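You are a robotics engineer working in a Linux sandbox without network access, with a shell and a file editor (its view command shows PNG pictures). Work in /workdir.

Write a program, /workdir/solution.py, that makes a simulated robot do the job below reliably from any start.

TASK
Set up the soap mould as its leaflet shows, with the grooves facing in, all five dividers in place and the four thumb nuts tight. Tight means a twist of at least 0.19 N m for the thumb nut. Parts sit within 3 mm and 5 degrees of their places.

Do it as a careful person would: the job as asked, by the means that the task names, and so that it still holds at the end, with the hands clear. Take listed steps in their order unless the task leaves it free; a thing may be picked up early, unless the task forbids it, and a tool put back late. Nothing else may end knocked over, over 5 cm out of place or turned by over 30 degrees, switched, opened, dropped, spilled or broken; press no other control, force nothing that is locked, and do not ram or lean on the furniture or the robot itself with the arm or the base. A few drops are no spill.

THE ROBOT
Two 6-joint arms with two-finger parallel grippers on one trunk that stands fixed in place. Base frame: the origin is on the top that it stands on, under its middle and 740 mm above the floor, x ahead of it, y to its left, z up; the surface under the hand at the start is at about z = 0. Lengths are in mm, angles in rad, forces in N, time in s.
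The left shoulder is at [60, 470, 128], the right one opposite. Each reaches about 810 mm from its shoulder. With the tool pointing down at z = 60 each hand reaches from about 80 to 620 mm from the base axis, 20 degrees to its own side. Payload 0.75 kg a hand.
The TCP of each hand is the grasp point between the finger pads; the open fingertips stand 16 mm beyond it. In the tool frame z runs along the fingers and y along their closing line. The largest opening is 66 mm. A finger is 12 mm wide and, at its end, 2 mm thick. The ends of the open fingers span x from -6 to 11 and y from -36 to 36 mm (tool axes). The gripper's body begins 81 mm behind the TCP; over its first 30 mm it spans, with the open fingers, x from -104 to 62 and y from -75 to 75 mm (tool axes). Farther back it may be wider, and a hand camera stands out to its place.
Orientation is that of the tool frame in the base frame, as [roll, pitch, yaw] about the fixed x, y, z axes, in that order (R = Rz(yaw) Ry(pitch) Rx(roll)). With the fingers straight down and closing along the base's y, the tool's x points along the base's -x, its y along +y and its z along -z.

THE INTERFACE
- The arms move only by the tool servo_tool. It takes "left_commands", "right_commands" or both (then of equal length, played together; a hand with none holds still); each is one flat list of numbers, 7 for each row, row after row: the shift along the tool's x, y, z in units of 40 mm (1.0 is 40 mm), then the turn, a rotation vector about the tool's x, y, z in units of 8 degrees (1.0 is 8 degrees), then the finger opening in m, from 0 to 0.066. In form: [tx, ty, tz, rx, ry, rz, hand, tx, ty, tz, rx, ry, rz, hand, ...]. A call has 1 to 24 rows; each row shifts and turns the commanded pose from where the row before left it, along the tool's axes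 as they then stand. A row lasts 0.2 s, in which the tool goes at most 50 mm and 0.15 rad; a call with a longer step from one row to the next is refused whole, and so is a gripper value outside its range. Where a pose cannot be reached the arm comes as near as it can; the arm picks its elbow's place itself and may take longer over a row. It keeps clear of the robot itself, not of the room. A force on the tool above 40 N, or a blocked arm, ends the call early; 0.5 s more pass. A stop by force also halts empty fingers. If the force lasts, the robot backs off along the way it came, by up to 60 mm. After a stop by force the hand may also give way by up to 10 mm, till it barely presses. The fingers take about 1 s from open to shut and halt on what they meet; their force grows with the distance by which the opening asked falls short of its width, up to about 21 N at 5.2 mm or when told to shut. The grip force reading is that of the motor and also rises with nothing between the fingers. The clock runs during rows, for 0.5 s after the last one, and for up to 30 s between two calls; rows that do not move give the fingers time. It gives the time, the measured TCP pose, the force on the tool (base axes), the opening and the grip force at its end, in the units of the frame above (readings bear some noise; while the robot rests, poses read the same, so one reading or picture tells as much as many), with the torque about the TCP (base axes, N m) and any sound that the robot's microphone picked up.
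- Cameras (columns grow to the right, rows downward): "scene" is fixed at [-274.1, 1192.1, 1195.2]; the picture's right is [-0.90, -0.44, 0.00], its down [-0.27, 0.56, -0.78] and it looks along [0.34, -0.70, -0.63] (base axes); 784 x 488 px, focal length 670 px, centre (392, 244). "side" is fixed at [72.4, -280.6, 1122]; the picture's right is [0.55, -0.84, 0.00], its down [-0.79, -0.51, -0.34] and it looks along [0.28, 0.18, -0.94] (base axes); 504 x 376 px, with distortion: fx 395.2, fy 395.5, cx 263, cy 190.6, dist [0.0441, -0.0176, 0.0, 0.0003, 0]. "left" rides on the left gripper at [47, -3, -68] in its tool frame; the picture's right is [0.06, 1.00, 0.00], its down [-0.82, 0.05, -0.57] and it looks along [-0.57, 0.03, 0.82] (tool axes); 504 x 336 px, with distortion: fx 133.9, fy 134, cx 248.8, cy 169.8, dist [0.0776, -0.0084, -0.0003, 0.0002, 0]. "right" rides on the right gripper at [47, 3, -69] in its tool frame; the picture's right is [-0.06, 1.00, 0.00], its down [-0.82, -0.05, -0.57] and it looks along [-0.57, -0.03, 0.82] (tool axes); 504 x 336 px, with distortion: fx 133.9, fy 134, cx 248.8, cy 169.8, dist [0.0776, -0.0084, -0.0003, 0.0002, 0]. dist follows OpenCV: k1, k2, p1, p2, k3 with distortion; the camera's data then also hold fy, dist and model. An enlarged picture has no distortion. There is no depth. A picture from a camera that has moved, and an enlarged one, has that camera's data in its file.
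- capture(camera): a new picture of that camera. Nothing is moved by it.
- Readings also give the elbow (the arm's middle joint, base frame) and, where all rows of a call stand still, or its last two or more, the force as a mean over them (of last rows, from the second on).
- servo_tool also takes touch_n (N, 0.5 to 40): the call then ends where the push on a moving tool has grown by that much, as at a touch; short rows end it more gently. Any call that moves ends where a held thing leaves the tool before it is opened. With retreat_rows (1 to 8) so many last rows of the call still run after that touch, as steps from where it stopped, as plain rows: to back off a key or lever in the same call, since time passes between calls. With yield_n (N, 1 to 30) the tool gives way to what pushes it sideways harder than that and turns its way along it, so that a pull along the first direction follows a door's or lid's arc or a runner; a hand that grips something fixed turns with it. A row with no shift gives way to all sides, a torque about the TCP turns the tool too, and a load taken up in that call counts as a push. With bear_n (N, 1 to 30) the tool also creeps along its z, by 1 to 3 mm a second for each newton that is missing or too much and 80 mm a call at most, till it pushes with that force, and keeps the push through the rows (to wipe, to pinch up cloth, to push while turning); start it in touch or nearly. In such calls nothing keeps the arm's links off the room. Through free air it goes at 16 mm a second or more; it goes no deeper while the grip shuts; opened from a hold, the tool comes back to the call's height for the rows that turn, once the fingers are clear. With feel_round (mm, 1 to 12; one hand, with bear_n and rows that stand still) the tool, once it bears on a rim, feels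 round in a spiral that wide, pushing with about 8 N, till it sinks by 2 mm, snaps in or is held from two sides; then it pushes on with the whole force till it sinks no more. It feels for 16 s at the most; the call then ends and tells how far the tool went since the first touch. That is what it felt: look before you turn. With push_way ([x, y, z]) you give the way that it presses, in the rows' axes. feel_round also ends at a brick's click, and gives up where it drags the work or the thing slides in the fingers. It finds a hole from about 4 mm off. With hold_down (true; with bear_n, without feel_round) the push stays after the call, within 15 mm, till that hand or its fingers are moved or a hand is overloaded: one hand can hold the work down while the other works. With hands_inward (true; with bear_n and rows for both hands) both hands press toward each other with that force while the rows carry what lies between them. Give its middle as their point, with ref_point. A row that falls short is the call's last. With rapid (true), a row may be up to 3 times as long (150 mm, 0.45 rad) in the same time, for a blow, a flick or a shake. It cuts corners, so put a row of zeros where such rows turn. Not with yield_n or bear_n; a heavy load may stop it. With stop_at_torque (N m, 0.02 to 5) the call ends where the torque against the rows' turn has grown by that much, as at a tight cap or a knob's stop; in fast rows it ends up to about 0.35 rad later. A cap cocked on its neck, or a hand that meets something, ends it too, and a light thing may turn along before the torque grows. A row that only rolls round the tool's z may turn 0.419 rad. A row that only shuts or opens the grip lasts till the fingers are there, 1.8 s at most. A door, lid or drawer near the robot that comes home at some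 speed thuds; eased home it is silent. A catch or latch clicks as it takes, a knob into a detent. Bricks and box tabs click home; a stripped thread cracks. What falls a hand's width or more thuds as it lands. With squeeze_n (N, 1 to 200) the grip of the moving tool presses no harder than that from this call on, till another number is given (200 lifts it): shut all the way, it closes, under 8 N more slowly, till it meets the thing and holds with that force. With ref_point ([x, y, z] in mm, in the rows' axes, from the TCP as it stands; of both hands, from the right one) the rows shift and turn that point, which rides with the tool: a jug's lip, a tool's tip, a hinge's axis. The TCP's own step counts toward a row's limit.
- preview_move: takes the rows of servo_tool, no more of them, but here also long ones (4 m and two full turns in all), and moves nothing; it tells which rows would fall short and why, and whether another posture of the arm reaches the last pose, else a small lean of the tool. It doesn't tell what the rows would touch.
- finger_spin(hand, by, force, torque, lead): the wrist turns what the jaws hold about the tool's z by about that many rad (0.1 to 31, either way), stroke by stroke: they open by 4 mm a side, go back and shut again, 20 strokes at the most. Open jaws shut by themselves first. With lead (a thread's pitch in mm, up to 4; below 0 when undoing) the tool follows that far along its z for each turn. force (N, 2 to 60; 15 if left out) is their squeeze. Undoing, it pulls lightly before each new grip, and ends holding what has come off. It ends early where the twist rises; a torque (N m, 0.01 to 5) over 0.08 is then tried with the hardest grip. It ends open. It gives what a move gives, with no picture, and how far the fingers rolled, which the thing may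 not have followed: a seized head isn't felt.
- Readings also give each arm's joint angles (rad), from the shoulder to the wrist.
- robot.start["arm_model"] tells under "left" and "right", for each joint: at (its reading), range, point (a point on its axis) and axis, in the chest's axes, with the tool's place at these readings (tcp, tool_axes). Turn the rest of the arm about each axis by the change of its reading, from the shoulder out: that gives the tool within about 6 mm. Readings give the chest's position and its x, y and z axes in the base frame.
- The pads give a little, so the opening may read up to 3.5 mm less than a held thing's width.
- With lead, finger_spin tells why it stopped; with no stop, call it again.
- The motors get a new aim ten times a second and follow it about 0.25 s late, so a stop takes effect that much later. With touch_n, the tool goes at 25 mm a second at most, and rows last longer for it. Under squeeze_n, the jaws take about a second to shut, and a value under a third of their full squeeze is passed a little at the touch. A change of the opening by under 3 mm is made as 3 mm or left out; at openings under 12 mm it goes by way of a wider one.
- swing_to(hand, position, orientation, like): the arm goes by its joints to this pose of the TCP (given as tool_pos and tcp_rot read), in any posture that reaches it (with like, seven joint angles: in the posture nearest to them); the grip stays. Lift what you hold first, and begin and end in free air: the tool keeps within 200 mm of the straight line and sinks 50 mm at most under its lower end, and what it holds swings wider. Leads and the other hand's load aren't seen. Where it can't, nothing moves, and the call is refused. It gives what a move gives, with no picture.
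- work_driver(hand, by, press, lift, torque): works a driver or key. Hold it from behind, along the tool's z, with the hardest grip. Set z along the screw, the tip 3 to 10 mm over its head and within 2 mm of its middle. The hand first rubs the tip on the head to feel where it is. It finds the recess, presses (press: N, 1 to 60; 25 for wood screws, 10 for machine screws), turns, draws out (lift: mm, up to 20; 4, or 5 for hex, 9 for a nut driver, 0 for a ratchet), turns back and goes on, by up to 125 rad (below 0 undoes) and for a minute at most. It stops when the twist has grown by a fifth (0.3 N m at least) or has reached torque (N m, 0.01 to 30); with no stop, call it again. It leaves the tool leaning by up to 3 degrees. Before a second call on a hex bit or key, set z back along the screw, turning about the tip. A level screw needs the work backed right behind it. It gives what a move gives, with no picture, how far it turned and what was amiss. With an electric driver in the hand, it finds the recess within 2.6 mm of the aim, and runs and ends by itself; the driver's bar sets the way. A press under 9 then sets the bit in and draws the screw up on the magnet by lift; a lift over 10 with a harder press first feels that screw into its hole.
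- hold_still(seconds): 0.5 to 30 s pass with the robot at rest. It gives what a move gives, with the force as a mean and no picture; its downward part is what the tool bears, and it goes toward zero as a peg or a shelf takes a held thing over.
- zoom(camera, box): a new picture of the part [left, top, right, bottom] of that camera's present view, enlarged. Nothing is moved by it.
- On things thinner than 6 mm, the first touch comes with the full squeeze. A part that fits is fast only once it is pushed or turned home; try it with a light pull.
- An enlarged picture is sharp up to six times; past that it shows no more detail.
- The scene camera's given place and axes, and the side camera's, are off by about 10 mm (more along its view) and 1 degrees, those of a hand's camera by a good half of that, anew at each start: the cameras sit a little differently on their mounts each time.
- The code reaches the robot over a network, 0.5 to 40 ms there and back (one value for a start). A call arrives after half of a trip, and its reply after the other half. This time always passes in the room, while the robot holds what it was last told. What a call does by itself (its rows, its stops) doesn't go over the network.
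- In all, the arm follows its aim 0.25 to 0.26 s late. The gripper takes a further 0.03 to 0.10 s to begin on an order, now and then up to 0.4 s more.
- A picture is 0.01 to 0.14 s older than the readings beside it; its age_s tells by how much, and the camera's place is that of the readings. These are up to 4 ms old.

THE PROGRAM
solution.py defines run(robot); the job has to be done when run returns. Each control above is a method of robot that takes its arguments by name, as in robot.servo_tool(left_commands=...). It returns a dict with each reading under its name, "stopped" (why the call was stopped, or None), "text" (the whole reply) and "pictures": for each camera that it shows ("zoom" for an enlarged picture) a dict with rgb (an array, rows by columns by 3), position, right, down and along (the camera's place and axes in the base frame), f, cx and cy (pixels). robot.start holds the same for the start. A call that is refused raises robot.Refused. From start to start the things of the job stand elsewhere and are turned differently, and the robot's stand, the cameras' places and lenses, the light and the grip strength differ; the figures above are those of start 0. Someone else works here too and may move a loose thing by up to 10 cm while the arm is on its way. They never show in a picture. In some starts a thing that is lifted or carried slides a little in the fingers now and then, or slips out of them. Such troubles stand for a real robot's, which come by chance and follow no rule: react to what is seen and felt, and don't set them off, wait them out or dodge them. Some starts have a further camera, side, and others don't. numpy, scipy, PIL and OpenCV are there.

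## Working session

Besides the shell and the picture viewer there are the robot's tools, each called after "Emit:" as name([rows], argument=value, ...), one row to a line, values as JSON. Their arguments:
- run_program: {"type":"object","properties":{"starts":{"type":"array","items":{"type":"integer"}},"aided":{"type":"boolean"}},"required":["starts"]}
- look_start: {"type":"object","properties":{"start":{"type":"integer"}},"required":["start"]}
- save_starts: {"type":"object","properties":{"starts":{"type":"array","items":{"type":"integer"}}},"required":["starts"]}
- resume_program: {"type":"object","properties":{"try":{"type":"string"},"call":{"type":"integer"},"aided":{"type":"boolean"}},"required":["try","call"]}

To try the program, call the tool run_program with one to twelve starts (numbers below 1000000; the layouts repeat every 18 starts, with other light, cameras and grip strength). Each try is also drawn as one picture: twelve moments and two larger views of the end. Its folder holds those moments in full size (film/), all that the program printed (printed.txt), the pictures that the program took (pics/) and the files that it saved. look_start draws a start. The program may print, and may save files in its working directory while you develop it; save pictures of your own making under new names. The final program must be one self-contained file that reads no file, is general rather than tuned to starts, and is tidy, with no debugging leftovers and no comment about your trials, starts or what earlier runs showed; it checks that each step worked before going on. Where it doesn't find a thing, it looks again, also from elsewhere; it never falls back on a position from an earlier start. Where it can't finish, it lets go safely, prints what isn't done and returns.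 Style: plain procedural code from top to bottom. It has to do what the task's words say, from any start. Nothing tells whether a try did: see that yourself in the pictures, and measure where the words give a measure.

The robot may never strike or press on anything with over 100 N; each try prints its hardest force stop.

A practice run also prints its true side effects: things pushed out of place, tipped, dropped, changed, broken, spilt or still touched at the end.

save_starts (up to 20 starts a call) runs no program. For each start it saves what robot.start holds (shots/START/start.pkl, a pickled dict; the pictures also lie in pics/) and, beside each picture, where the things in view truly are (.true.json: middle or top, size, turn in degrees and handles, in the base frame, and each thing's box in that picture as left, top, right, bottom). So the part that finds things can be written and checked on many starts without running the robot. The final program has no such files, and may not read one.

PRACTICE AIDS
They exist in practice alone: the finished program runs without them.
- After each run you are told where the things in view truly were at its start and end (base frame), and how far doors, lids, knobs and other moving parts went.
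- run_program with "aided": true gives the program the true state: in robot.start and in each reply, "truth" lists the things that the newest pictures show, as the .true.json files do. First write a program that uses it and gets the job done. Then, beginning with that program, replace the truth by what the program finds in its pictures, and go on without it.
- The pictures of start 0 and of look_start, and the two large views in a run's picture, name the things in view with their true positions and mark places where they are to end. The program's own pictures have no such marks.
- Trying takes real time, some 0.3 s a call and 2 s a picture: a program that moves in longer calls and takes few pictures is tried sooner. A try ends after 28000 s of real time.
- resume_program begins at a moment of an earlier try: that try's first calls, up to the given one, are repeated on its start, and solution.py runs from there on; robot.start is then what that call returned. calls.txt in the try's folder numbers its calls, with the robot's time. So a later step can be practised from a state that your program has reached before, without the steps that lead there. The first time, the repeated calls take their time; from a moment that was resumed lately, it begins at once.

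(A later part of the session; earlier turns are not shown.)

```bash
cd /workdir && grep -n "" runs/021_start21/log.txt | sed -n '/PLAN lid/,$p' | grep -vE "^[0-9]+:      |\] hand " | cut -c1-210 | head -120
```

```text
555:PLAN lid [-25.72 372.93  31.93] 0.1 l[x0 l8]>goal(-1,-11,82 y91 t0)
558:[139 c927] inspect lid:0.41/1006 mat:0.45/158 left d[-0.1  0.7  0.2 -0.2  0.  -0. ] part d[-0.1  0.6  0.2 -0.1 -0.1 -0. ]
560:[140 c930] inspect lid:0.41/270 mat:0.65/6 left d[-0.   0.1  0.2 -0.   0.  -0. ] part d[ 0.  -0.  -0.   0.1  0.   0. ]
563:   at grip [ 1.5 -0.   1.4 -0.2  0.1  0.1] truth [-24. 373.  32.] y-180 t0 est-truth [-1.8  0.5  0.1] y0.5 t0.1
564:   closed 29.0 32.3
565:   STOPPED stopped in row 9 (left hand): the held thing left the tool; the commanded pose is now the measured one [2.0, 1.9, 0.2] [-25.72 378.08 104.04]
567:CHECKPOINT lid call 935 t 1091.8 real 2350 cpu 148
568:   LOST lid
588:  find lid 0 0 [-28. 374.  31.] 0.4 0.39 1080
589:  missing []
590:CHECKPOINT lid call 979 t 1142.5 real 2408 cpu 156
591:PLAN lid [-27.85 374.2   30.97] 0.1 l[x0 l8]>goal(-1,-15,82 y91 t0)
593:[149 c985] inspect lid:0.40/1019 mat:0.45/174 left d[-0.1  0.3 -0.1 -0.2  0.1  0. ] part d[-0.3  1.3  1.3 -0.3  0.1  0. ]
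595:[150 c988] inspect lid:0.39/256 mat:0.48/3 left d[ 0.   0.1  0.1 -0.   0.   0. ] part d[ 0.3 -0.1 -0.1  0.   0.   0.1]
598:   at grip [-0.9 -0.6  0.3  0.2 -0.2  0. ] truth [-26. 375.  32.] y-180 t0 est-truth [-1.8  0.4  0.2] y0.5 t0.1
599:   closed 29.0 32.4
601:CHECKPOINT lid call 993 t 1158.4 real 2428 cpu 158
602:[151 c998] inspect lid:0.39/879 mat:0.43/308 base:0.52/63 left d[0.1 0.4 0.2 0.  0.1 0.1] part d[-0.1 -0.   0.1  0.1  0.  -0. ]
603:CARRY lid 0.1 l[x0 l8]>goal(-1,-15,82 y91 t0)
604:   STOPPED stopped in row 22 (left hand): the held thing left the tool; the commanded pose is now the measured one [2.1, -0.8, 1.0] [-17.36 219.49 166.75]
606:   LOST lid
626:  gone bar [-65.35 199.37  16.62] 0.04528526849105958
627:  find lid 0 0 [-13. 234.  44.] 0.5 0.5 1265
628:  find bar 0 0 [-137.  439.    4.] 0.1 0.1 752
629:  missing ['bar']
630:CHECKPOINT lid call 1042 t 1224.5 real 2515 cpu 181
631:PLAN lid [-13.4  234.38  43.62] 0.1 l[x0 l8]>goal(-1,-15,82 y-89 t0)
633:[160 c1049] inspect lid:0.51/966 mat:0.32/291 base:0.11/298 long wall:0.08/149 left d[-0.1 -0.3 -0.1  0.3 -0.1  0.1] part d[-0.4  0.2 -0.6  0.2 -0.1  0. ]
635:[161 c1052] inspect lid:0.50/286 mat:0.55/25 base:0.15/24 long divider:0.14/24 long divider:0.20/13 short divider:0.20/36 long wall:0.09/25 left d[-0.1  0.1  0.3  0.  -0.  -0.1] part d[-0.1  0.2 -0.3 -0.3 -
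638:   at grip [-0.6  0.7  0.1 -0.4 -0.1  0.1] truth [-12. 235.  43.] y95 t6 est-truth [-1.7 -1.3 -0.2] y94.6 t5.8
639:   closed 29.0 32.9
641:CHECKPOINT lid call 1057 t 1241.4 real 2536 cpu 183
642:[162 c1062] inspect lid:0.43/890 mat:0.42/198 base:0.18/191 long wall:0.09/77 left d[ 0.7 -0.3  0.3  0.1 -0.1 -0. ] part d[ 0.4 -0.   0.2  0.2 -0.1 -0.1]
643:CARRY lid 0.1 l[x-1 l8]>goal(-1,-13,82 y-89 t0)
645:[163 c1069] inspect lid:0.36/862 mat:0.45/350 base:0.25/335 long divider:0.02/12 long divider:0.04/12 short divider:0.01/4 left d[-0.5  1.1 -1.6 -0.1  0.2  0.1] part d[-0.1  0.2 -0.2 -0.2 -0.  -0. ]
648:[164 c1076] inspect lid:0.34/865 mat:0.39/340 base:0.28/395 long divider:0.00/3 left d[ 0.2  0.8  0.7  0.2  0.2 -0.1] part d[-0.2  0.1  0.3 -0.   0.5 -0.3]
649:   line up 0.63 -1.08 truth [ -1. -14.  95.] y-89 t0 est-truth [-1.8 -0.4 -0.2] y-89.5 t0.7
651:[165 c1083] inspect lid:0.35/798 mat:0.43/350 base:0.31/469 long wall:0.16/87 left d[ 0.6  0.1  0.1  0.  -0.2  0. ] part d[ 0.2 -0.1 -0.3  0.1 -0.3  0.1]
652:   ledge 10 1.2 [ 2.4 -9.1]
654:[166 c1089] inspect lid:0.39/735 mat:0.43/345 base:0.32/474 long wall:0.14/85 left d[ 0.3  0.5 -0.3  0.1 -0.   0. ] part d[-0.2 -0.1  0.   0.   0.5  0.1]
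655:[167 c1095] inspect lid:0.38/736 mat:0.43/348 base:0.31/481 long wall:0.15/86 left d[ 0.2  0.2 -0.1  0.  -0.   0.1] part d[-0.  0.  0. -0.  0.  0.]
656:[168 c1101] inspect lid:0.37/738 mat:0.43/349 base:0.31/484 long wall:0.15/85 left d[ 0.2  0.3 -0.  -0.  -0.  -0.1] part d[ 0.1 -0.1  0.1 -0.3 -0.3 -0. ]
657:[169 c1107] inspect lid:0.38/762 mat:0.43/349 base:0.33/486 long wall:0.16/84 short wall:0.10/195 left d[-0.1  0.3  0.2  0.   0.   0. ] part d[ 0.1 -0.1  0.1 -0.2 -0.4 -0. ]
659:[170 c1114] inspect lid:0.42/808 mat:0.45/366 base:0.30/503 long wall:0.15/85 short wall:0.13/244 left d[ 0.3  0.6 -0.1  0.1  0.  -0. ] part d[-0.4 -0.2 -0.  -0.  -0.1 -0. ]
660:   left 0.9 -0.2 truth [ -1. -12.  83.] y-89 t0 est-truth [-1.8 -1.2 -0.9] y-89.3 t0.2
661:CHECKPOINT lid call 1115 t 1280.3 real 2635 cpu 194
662:PLAN bar [147.91 299.29  17.47] 0.0 l[x0 l0]>goal(-77,-14,83 y-89 t0)
664:[171 c1122] inspect bar:0.65/501 mat:0.47/566 base:0.55/128 long wall:0.10/8 left d[ 0.2 -0.6  0.   0.   0.   0. ] part d[ 0.8 -0.5 -1.6 -0.7 -0.4  0. ]
666:[172 c1125] inspect bar:0.64/231 mat:0.51/58 left d[ 0.2  0.1  0.4  0.   0.  -0. ] part d[ 0.2  0.3 -0.7 -0.   0.1  0. ]
669:   at grip [-0.2  0.4  0.1  0.   0.1  0.1] truth [149. 299.  16.] y-90 t0 est-truth [-0.8  1.3 -0.8] y90.5 t1.6
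670:   closed 14.9 32.7
672:CHECKPOINT bar call 1130 t 1297.7 real 2661 cpu 195
673:[173 c1135] inspect bar:0.68/534 mat:0.48/527 base:0.46/144 left d[-0.3 -0.   0.4 -0.  -0.1  0. ] part d[-0.8 -0.1  1.6 -1.3  0.2 -0.1]
674:CARRY bar 0.0 l[x1 l1]>goal(-77,-15,83 y-89 t0)
676:[174 c1142] inspect bar:0.52/475 mat:0.47/389 base:0.28/335 long wall:0.17/36 short wall:0.15/193 left d[-0.  -0.7  0.3  0.1 -0.1  0.1] part d[ 0.5 -0.1  0.7 -0.6  0.5  0.1]
679:[175 c1149] inspect bar:0.52/474 mat:0.47/380 base:0.29/366 short wall:0.12/218 left d[-0.2 -0.1 -0.1  0.  -0.1 -0. ] part d[-1.1 -0.2  0.4 -1.1 -0.   0. ]
680:   line up 0.92 2.15 truth [-76. -13. 115.] y91 t2 est-truth [-1.6 -0.3 -0.2] y-89.3 t1.3
682:[176 c1156] inspect bar:0.46/469 mat:0.49/366 base:0.34/433 long wall:0.18/38 short wall:0.13/190 left d[-0.2 -0.   0.1  0.2 -0.1  0. ] part d[ 0.6 -0.3 -0.6 -2.2 -0.3  0.2]
683:   ledge 26 1.2 [  1.5 -10.2]
686:[177 c1164] inspect bar:0.42/473 mat:0.49/429 base:0.42/540 left d[ 1.2  0.2  0.5  0.3 -0.2  0. ] part d[-2.2 -0.1  3.3  0.7 -0.   0.1]
687:   left 2.2 4.5 truth [-76. -14.  83.] y91 t0 est-truth [-2.6  1.   3.8] y-89.4 t0.9
689:[178 c1170] inspect bar:0.47/480 mat:0.49/445 base:0.43/555 long wall:0.18/35 left d[ 0.3  0.5  0.2  0.3 -0.2 -0. ] part d[-2.9  0.3  0.3  0.6  0.6 -0. ]
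690:   left 5.2 5.0 truth [-76. -14.  83.] y91 t0 est-truth [-2.4  3.9  4.2] y-89.4 t1.4
691:   LOST bar
711:  find bar 0 0 [-66. 200.  16.] 0.53 0.53 965
712:  find bar 1 1 [-78. -16.  83.] 0.33 0.33 597
713:  missing []
714:CHECKPOINT bar call 1213 t 1390.1 real 2801 cpu 217
715:PLAN bar [-66.22 199.75  15.87] 0.0 l[x0 l0]>goal(-76,-15,83 y-89 t0)
717:[187 c1219] inspect bar:0.56/687 mat:0.41/403 base:0.42/431 left d[-0.2  0.4 -1.1  0.1  0.2 -0.1] part d[-0.1  0.4  0.6 -0.8 -0.3  0.2]
719:[188 c1222] inspect bar:0.64/231 mat:0.32/126 base:0.46/74 left d[ 0.1  0.  -0.2  0.1  0.   0. ] part d[ 0.1 -0.1 -0.5 -0.   0.1 -0.1]
722:   at grip [-0.6 -0.4 -0.2 -0.  -0.1  0.1] truth [-65. 200.  16.] y-158 t0 est-truth [-1.3  0.  -0. ] y21.5 t0.8
723:   closed 14.9 33.5
725:CHECKPOINT bar call 1227 t 1407.9 real 2827 cpu 221
726:[189 c1232] inspect bar:0.58/669 mat:0.39/340 base:0.42/456 left d[ 0.1  0.2 -0.5  0.1  0.1 -0.1] part d[-0.1 -0.1  0.  -0.6 -0.1  0.2]
727:CARRY bar 0.0 l[x2 l1]>goal(-77,-15,83 y-89 t0)
729:[190 c1239] inspect bar:0.52/474 mat:0.46/392 base:0.32/343 short wall:0.13/198 left d[-0.5 -0.3  0.5 -0.  -0.1  0. ] part d[-0.3 -0.2  1.3 -1.5  0.5  0. ]
732:[191 c1246] inspect bar:0.47/470 mat:0.47/383 base:0.30/362 short wall:0.13/189 left d[-0.1 -0.5  0.2  0.1 -0.1  0. ] part d[ 1.2 -0.1 -0.8 -0.1 -0.2  0.2]
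733:   line up 1.85 -0.03 truth [-75. -14. 113.] y90 t2 est-truth [-2.5 -1.9 -0.3] y-89.4 t0.3
737:[192 c1254] inspect bar:0.51/470 mat:0.48/379 base:0.22/363 long wall:0.16/40 short wall:0.13/189 left d[ 0.  -0.  -0.6 -0.   0.  -0. ] part d[ 2.3  0.3 -1.4  1.4 -0.2 -0.1]
738:   line up 3.86 0.77 truth [-77. -13. 114.] y90 t3 est-truth [-1.7 -3.6 -1.1] y-89.6 t1.4
742:[193 c1262] inspect bar:0.46/468 mat:0.46/384 base:0.32/364 short wall:0.13/203 left d[-0.3  0.1  0.7  0.  -0.1  0. ] part d[-4.4 -0.4  2.8  1.3  0.4  0. ]
743:   line up 3.68 1.54 truth [-74. -11. 113.] y91 t1 est-truth [-2.1  0.3  0.9] y-89.2 t1.3
749:[194 c1273] inspect bar:0.48/494 mat:0.47/400 base:0.39/457 short wall:0.14/172 left d[-0.5 -0.2  0.3  0.2  0.   0.1] part d[ 2.4  0.4 -3.2 -0.8 -0.7 -0. ]
750:   ledge 26 1.2 [  1.9 -12. ]
753:[195 c1281] inspect bar:0.60/464 mat:0.50/474 base:0.39/508 short wall:0.15/205 left d[-0.  -0.6  0.4 -0.2 -0.1  0. ] part d[-1.1 -0.2  2.1 -1.8  1.4  0. ]
754:   left 1.5 11.9 truth [-76. -14.  95.] y90 t0 est-truth [-2.8 -0.8 -0.5] y-89.5 t1.5
756:[196 c1287] inspect bar:0.49/565 mat:0.48/516 base:0.38/506 short wall:0.16/198 left d[ 0.  -0.5  0.6 -0.2 -0.   0. ] part d[-0.9  0.1  0.8  2.1  0.  -0. ]
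757:   left 1.4 12.8 truth [-76. -14.  95.] y90 t0 est-truth [-2.7  0.1  0.3] y-89.5 t0.6
758:   LOST bar
778:  gone bar [-77.55 -15.59  82.71] 0.3344134231625478
779:  find bar 1 1 [-78. -14.  99.] 0.32 0.31 870
780:  find bar 0 1 [-87.  -9. 127.] 0.23 0.24 305
781:  COMPARE bar 0.31 truth [-76. -14.  95.] y90 t0 est-truth [-1.7  0.   4.4] y90.5 t81.7
782:  COMPARE bar 0.24 truth [-76. -14.  95.] y90 t0 est-truth [-10.8   4.7  31.6] y90.5 t14.1
783:  missing []
784:CHECKPOINT bar call 1330 t 1510.6 real 2991 cpu 247
785:PLAN bar [-86.81  -9.26 126.58] 0.0 r[x0 l0]>goal(-76,-15,83 y-89 t0)
787:[205 c1336] inspect bar:0.14/544 mat:0.52/357 base:0.29/335 right d[ 0.8 -0.3 -0.  -0.1 -0.4  0.1] part d[-0.   0.  -0.3 -2.5 -0.4  0.2]
788:[206 c1336] inspect! bar:0.52/470 mat:0.55/504 base:0.27/338 long wall:0.18/70 right d[ 1.4 -0.9 -1.  -0.1 -0.3  0. ] part d[ -5.5 -15.8 -30.7  -8.3   0.    0. ]
789:   CHANGED 34.916727749328466 0.14426946085500636 truth [-76. -14.  95.] y90 t0 est-truth [-2.9 -0.9 -2. ] y90.6 t5.8
790:CHECKPOINT bar call 1337 t 1521.1 real 3004 cpu 251
791:PLAN bar [-78.9  -14.92  93.04] 0.0 r[x0 l0]>goal(-76,-15,83 y91 t0)
793:[207 c1344] inspect bar:0.60/474 mat:0.50/504 base:0.39/576 short wall:0.18/135 right d[ 1.1  1.3  0.7 -0.  -0.1 -0. ] part d[ 0.9  0.5  0.2  1.9  0.5 -0.1]
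795:[208 c1347] inspect bar:0.67/224 mat:0.56/135 right d[ 0.2  0.5 -0.4  0.   0.  -0. ] part d[ 0.   0.1 -0.9  0.  -0.1  0. ]
798:   at grip [-0.8 -0.9 -1.2 -0.1 -0.3 -0.1] truth [-76. -14.  95.] y90 t0 est-truth [-3.6 -0.1 -2.6] y90.5 t7.8
799:   closed 14.9 32.9
801:CHECKPOINT bar call 1352 t 1542.3 real 3032 cpu 255
802:[209 c1357] inspect bar:0.43/550 mat:0.46/290 base:0.28/330 long wall:0.14/61 short wall:0.19/146 right d[ 0.7  1.  -0.3  0.   0.  -0.1] part d[-0.8  0.   2.  -0.4 -1.6  0.1]
803:CARRY bar 0.0 r[x1 l1]>goal(-77,-14,83 y91 t0)
805:[210 c1363] inspect bar:0.54/517 mat:0.44/434 base:0.32/382 short wall:0.20/159 right d[ 0.2  0.8  0.6  0.1 -0.2 -0. ] part d[-0.3  0.   1.8  1.2  0.8  0.1]
808:[211 c1370] inspect bar:0.48/496 mat:0.45/411 base:0.35/408 short wall:0.14/154 right d[ 0.3  0.2  0.1 -0.1 -0.  -0. ] part d[-0.  -0.1 -1.  -0.7 -0.5 -0.1]
809:   line up 0.8 -0.37 truth [-76. -13. 113.] y91 t1 est-truth [-2.1 -0.8 -1.6] y90.8 t0.8
811:[212 c1377] inspect bar:0.49/455 mat:0.46/414 base:0.37/464 short wall:0.16/150 right d[ 0.2  0.1 -0.1 -0.1 -0.1  0. ] part d[-0.3 -0.  -0.2 -0.6 -0.6  0. ]
812:   ledge 26 1.2 [ 1.4 -6.9]
815:[213 c1385] inspect bar:0.57/454 mat:0.46/507 base:0.43/538 right d[ 0.5  0.2 -0.  -0.1 -0.1 -0. ] part d[ 1.2 -0.1 -2.3  0.   0.4 -0. ]
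816:   left 0.9 9.8 truth [-76. -14.  95.] y91 t0 est-truth [-1.3  0.1 -3. ] y90.6 t0.4
818:[214 c1391] inspect bar:0.58/473 mat:0.49/512 base:0.43/556 right d[ 0.4  0.3  0.5  0.1 -0.1 -0. ] part d[ 0.6  0.2  0.3  0.  -0.2  0. ]
819:   left 1.1 10.5 truth [-76. -14.  95.] y91 t0 est-truth [-1.5  0.6 -2.7] y90.6 t0.5
820:   LOST bar
```

```bash
cd /workdir && wc -l src/*.py && cat src/a_geom.py src/b_shapes.py
```

```text
   94 src/a_geom.py
  153 src/b_shapes.py
  212 src/c_fit.py
  307 src/d_arm.py
  126 src/e_look.py
  241 src/f_find.py
  158 src/g_plan.py
  366 src/h_hand.py
  111 src/i_main.py
   91 src/z_dev.py
 1859 total
"""Sets up the soap mould: walls, dividers, lid, clamp bars and thumb nuts, in the leaflet's order.

The parts are found by fitting their shapes to the pictures, and the same fits calibrate cameras
and arms. All poses are 4 x 4 matrices in mm and rad; the origin is on the table under the
middle of the base plate as it is first found, with y along its long side.
"""
from itertools import product
from types import SimpleNamespace as Record

import cv2
import numpy as np
from scipy.spatial.transform import Rotation

# ---------------------------------------------------------------- poses

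X, Y, Z = np.eye(3)
DEG = np.pi / 180
DOWN = np.diag([-1.0, 1, -1])


def norm(v):
    return np.sqrt(np.square(v).sum(-1))


def unit(v):
    return np.asarray(v, float) / (norm(v)[..., None] + 1e-12)


def ramp(value, zero, one):
    return np.clip((value - zero) / (one - zero), 0, 1)


def turn(rv):
    return cv2.Rodrigues(np.asarray(rv, float).reshape(3, 1))[0]


def rotvec(R):
    return Rotation.from_matrix(R).as_rotvec()


def swing(a, b):
    """The rotation vector that takes direction a to direction b."""
    return unit(np.cross(a, b + (1e-7, 2e-7, 3e-7))) * np.arccos(np.clip(a @ b, -1, 1))


def pose(p=(0, 0, 0), R=np.eye(3)):
    T = np.eye(4)
    T[:3, :3], T[:3, 3] = R, p
    return T


def level(x, y, z, yaw=0):
    return pose((x, y, z), turn(yaw * DEG * Z))


def inv(T):
    return pose(-T[:3, :3].T @ T[:3, 3], T[:3, :3].T)


def apply(T, points):
    return np.asarray(points, float) @ T[:3, :3].T + T[:3, 3]


def shifted(T, d):
    return pose(T[:3, 3] + d, T[:3, :3])


def turned(T, rv, about):
    """T turned by the rotation vector rv about a point."""
    R = turn(rv)
    return pose(about + R @ (T[:3, 3] - about), R @ T[:3, :3])


def from_vec(v):
    return pose(v[:3], turn(v[3:]))


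def to_vec(T):
    return np.r_[T[:3, 3], rotvec(T[:3, :3])]


def between(A, B, share):
    step = rotvec(A[:3, :3].T @ B[:3, :3])
    return pose(A[:3, 3] + share * (B[:3, 3] - A[:3, 3]), A[:3, :3] @ turn(share * step))


def gap(A, B):
    """Distance and angle between two poses."""
    return norm(A[:3, 3] - B[:3, 3]), norm(rotvec(A[:3, :3].T @ B[:3, :3]))


def tilt(T):
    return np.arccos(np.clip(T[2, 2], -1, 1))


# ---------------------------------------------------------------- the kit
# A shape has edge points (place, tangent, the normals of the two faces), round shafts whose
# outline depends on the view, and boxes that stand for its bulk. A part's origin is its
# middle, with x along it and any grooves on its +y side.

MAT_TOP, PLATE_TOP, LID_TOP, ROD_TOP = 10, 26, 76, 102.6
ROD_X, ROD_Y = 75, 114
LONG_GROOVES, SHORT_GROOVES = (-54, 0, 54), (-23, 23)


def new_shape(colour, rough=0.15):
    return Record(colour=colour, rough=rough, edges=np.zeros((0, 4, 3)), shafts=[], boxes=[])


def add_line(shape, a, b, n1, n2):
    a, b = np.array(a, float), np.array(b, float)
    length = norm(b - a)
    trim = min(0.8, length / 4) / length
    t = np.linspace(trim, 1 - trim, int(2 * length) + 1)[:, None]
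    rows = np.broadcast_arrays(a + t * (b - a), unit(b - a), unit(n1), unit(n2))
    shape.edges = np.concatenate([shape.edges, np.stack(rows, 1)])


def add_ring(shape, centre, radius, face, outward=1, undercut=0):
    t = np.linspace(0, 2 * np.pi, int(radius * 4 * np.pi), endpoint=False)[:, None]
    out = np.cos(t) * X + np.sin(t) * Y
    rows = np.broadcast_arrays(np.array(centre) + radius * out, np.cross(Z, out), face * Z,
                               unit(outward * out - undercut * face * Z))
    shape.edges = np.concatenate([shape.edges, np.stack(rows, 1)])


def add_shaft(shape, x, y, radius, z0, z1, rings=(1, -1)):
    shape.shafts.append((x, y, radius, z0, z1))
    for face in rings:
        add_ring(shape, (x, y, z1 if face > 0 else z0), radius, face)
    for a, b in ((0.92, 0.37), (0.37, 0.92), (0.7, 0.7)):
        shape.boxes.append([(x - a * radius, y - b * radius, z0), (x + a * radius, y + b * radius, z1)])


def add_slab(shape, corners, half, gaps=()):
    """A board with these anticlockwise x-z corners; the level edges of its +y face have gaps."""
    points = np.array([(x, 0, z) for x, z in corners], float)
    ends = np.roll(points, -1, 0)
    normals = np.cross(Y, unit(ends - points))
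    for a, b, n, before in zip(points, ends, normals, np.roll(normals, 1, 0)):
        add_line(shape, a - half * Y, a + half * Y, n, before)
        add_line(shape, a - half * Y, b - half * Y, n, -Y)
        cuts = [a[0], b[0]]
        if abs(n[2]) > 0.9:
            cuts = sorted(cuts + [x for g in gaps for x in g if min(cuts) < x < max(cuts)])
        for x0, x1 in zip(cuts[::2], cuts[1::2]):
            add_line(shape, (x0, half, a[2]), (x1, half, b[2]), n, Y)


def block_shape(colour, x, y, z0, z1):
    shape = new_shape(colour)
    add_slab(shape, [(-x, z0), (x, z0), (x, z1), (-x, z1)], y)
    shape.boxes.append([(-x, -y, z0), (x, y, z1)])
    return shape


def wall_shapes(half, top, ears_up, grooves):
    shape, body, lap = new_shape("wood"), half - 16.5, 20.1 - top
    if ears_up:
        right, ear = [(body, -top), (body, lap), (half, lap), (half, top)], (lap, top)
    else:
        right, ear = [(half, -top), (half, lap), (body, lap), (body, top)], (-top, lap)
    add_slab(shape, right + [(-x, z) for x, z in right[::-1]], 8, [(g - 4.5, g + 4.5) for g in grooves])
    shape.boxes += [[(-body, -8, -top), (body, 8, top)], [(-half, -8, ear[0]), (half, 8, ear[1])]]
    for side in (-1, 1):
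        add_ring(shape, (side * (half - 8), 0, ear[1]), 3.8, 1, -1)
        add_ring(shape, (side * (half - 8), 0, ear[0]), 3.8, -1, -1)
        for g in grooves:
            add_line(shape, (g + side * 4.5, 8, top), (g + side * 4.5, 2, top), Z, -side * X)
            add_line(shape, (g + side * 2.6, 8, -top), (g + side * 2.6, 8, top - 6), Y, -side * X)
    for g in grooves:
        add_line(shape, (g - 4.5, 2, top), (g + 4.5, 2, top), Z, Y)
    return [shape]


def divider_shapes(colour, half, slots, slots_up):
    shape, side = new_shape(colour), [(4.6, 16), (2.6, 11), (2.6, -0.8)]
    corners = [(-half, -16), (half, -16), (half, 16)]
    for s in slots[::-1]:
        corners += [(s + x, z) for x, z in side] + [(s - x, z) for x, z in side[::-1]]
    corners.append((-half, 16))
    add_slab(shape, corners if slots_up else [(-x, -z) for x, z in corners], 2)
    shape.boxes.append([(-half, -2, -16), (half, 2, 16)])
    return [shape]


def bar_shapes():
    shape = block_shape("brown", 122, 8, -6, 6)
    for side in (-1, 1):
        for face in (-1, 1):
            add_ring(shape, (side * ROD_Y, 0, 6 * face), 3.8, face, -1)
    return [shape]


def lid_shapes():
    board, knob = block_shape("wood", 105, 83, -15.3, -5.6), new_shape("brown")
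    board.boxes.append([(-100, -62, -21.5), (100, 62, -15.3)])
    add_shaft(knob, 0, 0, 11.7, -5.6, 13.5, rings=(-1,))
    add_shaft(knob, 0, 0, 14.3, 13.5, 21.5)
    return [board, knob]


def nut_shapes():
    shape = new_shape("black", rough=0.3)
    add_shaft(shape, 0, 0, 12.6, -2.9, 7.6, rings=(-1,))
    add_shaft(shape, 0, 0, 7.25, -8, -2.9, rings=(-1,))
    add_ring(shape, (0, 0, 8), 12, 1)
    add_ring(shape, (0, 0, 8), 3.3, 1, undercut=3)
    return [shape]


def mat_shapes():
    shape = block_shape("grey", 180, 440, MAT_TOP - 0.2, MAT_TOP)
    shape.boxes.append([(-180, -440, 0), (180, 440, MAT_TOP)])
    return [shape]


def base_shapes():
    rods = new_shape("steel")
    for x in (-ROD_X, ROD_X):
        for y in (-ROD_Y, ROD_Y):
            add_shaft(rods, x, y, 2.95, PLATE_TOP, ROD_TOP - 2, rings=(-1,))
            add_ring(rods, (x, y, ROD_TOP), 2, 1)
    return [block_shape("white", 94.8, 133.8, 14.2, PLATE_TOP), rods]


SHAPES = {"long wall": wall_shapes(122, 20, False, LONG_GROOVES),
          "short wall": wall_shapes(83, 25, True, SHORT_GROOVES),
          "long divider": divider_shapes("blue", 111, LONG_GROOVES, True),
          "short divider": divider_shapes("yellow", 72, SHORT_GROOVES, False),
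          "lid": lid_shapes(), "bar": bar_shapes(), "nut": nut_shapes(), "base": base_shapes(),
          "mat": mat_shapes(), "leaflet": [block_shape("white", 210, 1, -148, 148)]}
BOXES = {kind: np.array([box for shape in shapes for box in shape.boxes], float) for kind, shapes in SHAPES.items()}
HALF = {kind: boxes[:, 1].max(0) for kind, boxes in BOXES.items()}

# The leaflet's steps, with the places on the base where the parts of each kind end.
JOB = {"long wall": [level(ROD_X, 0, 46.7, 90), level(-ROD_X, 0, 46.7, -90)],
       "short wall": [level(0, ROD_Y, 51.7, 180), level(0, -ROD_Y, 51.7, 0)],
       "long divider": [level(x, 0, 42.7, 90) for x in SHORT_GROOVES],
       "short divider": [level(0, y, 42.7) for y in LONG_GROOVES],
       "lid": [level(0, 0, 82.3, 90)],
       "bar": [level(x, 0, 82.8, 90) for x in (ROD_X, -ROD_X)],
       "nut": [level(x, y, 96.9) for x in (ROD_X, -ROD_X) for y in (ROD_Y, -ROD_Y)]}
# The heights above its place at which a part can catch on a rod's tip or an edge.
LEDGES = {"long wall": [76], "short wall": [56, 20], "long divider": [50], "short divider": [40, 31, 15],
          "lid": [10], "bar": [26], "nut": [14]}
THREAD = 6      # how high above its place a nut rests before it is turned
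```

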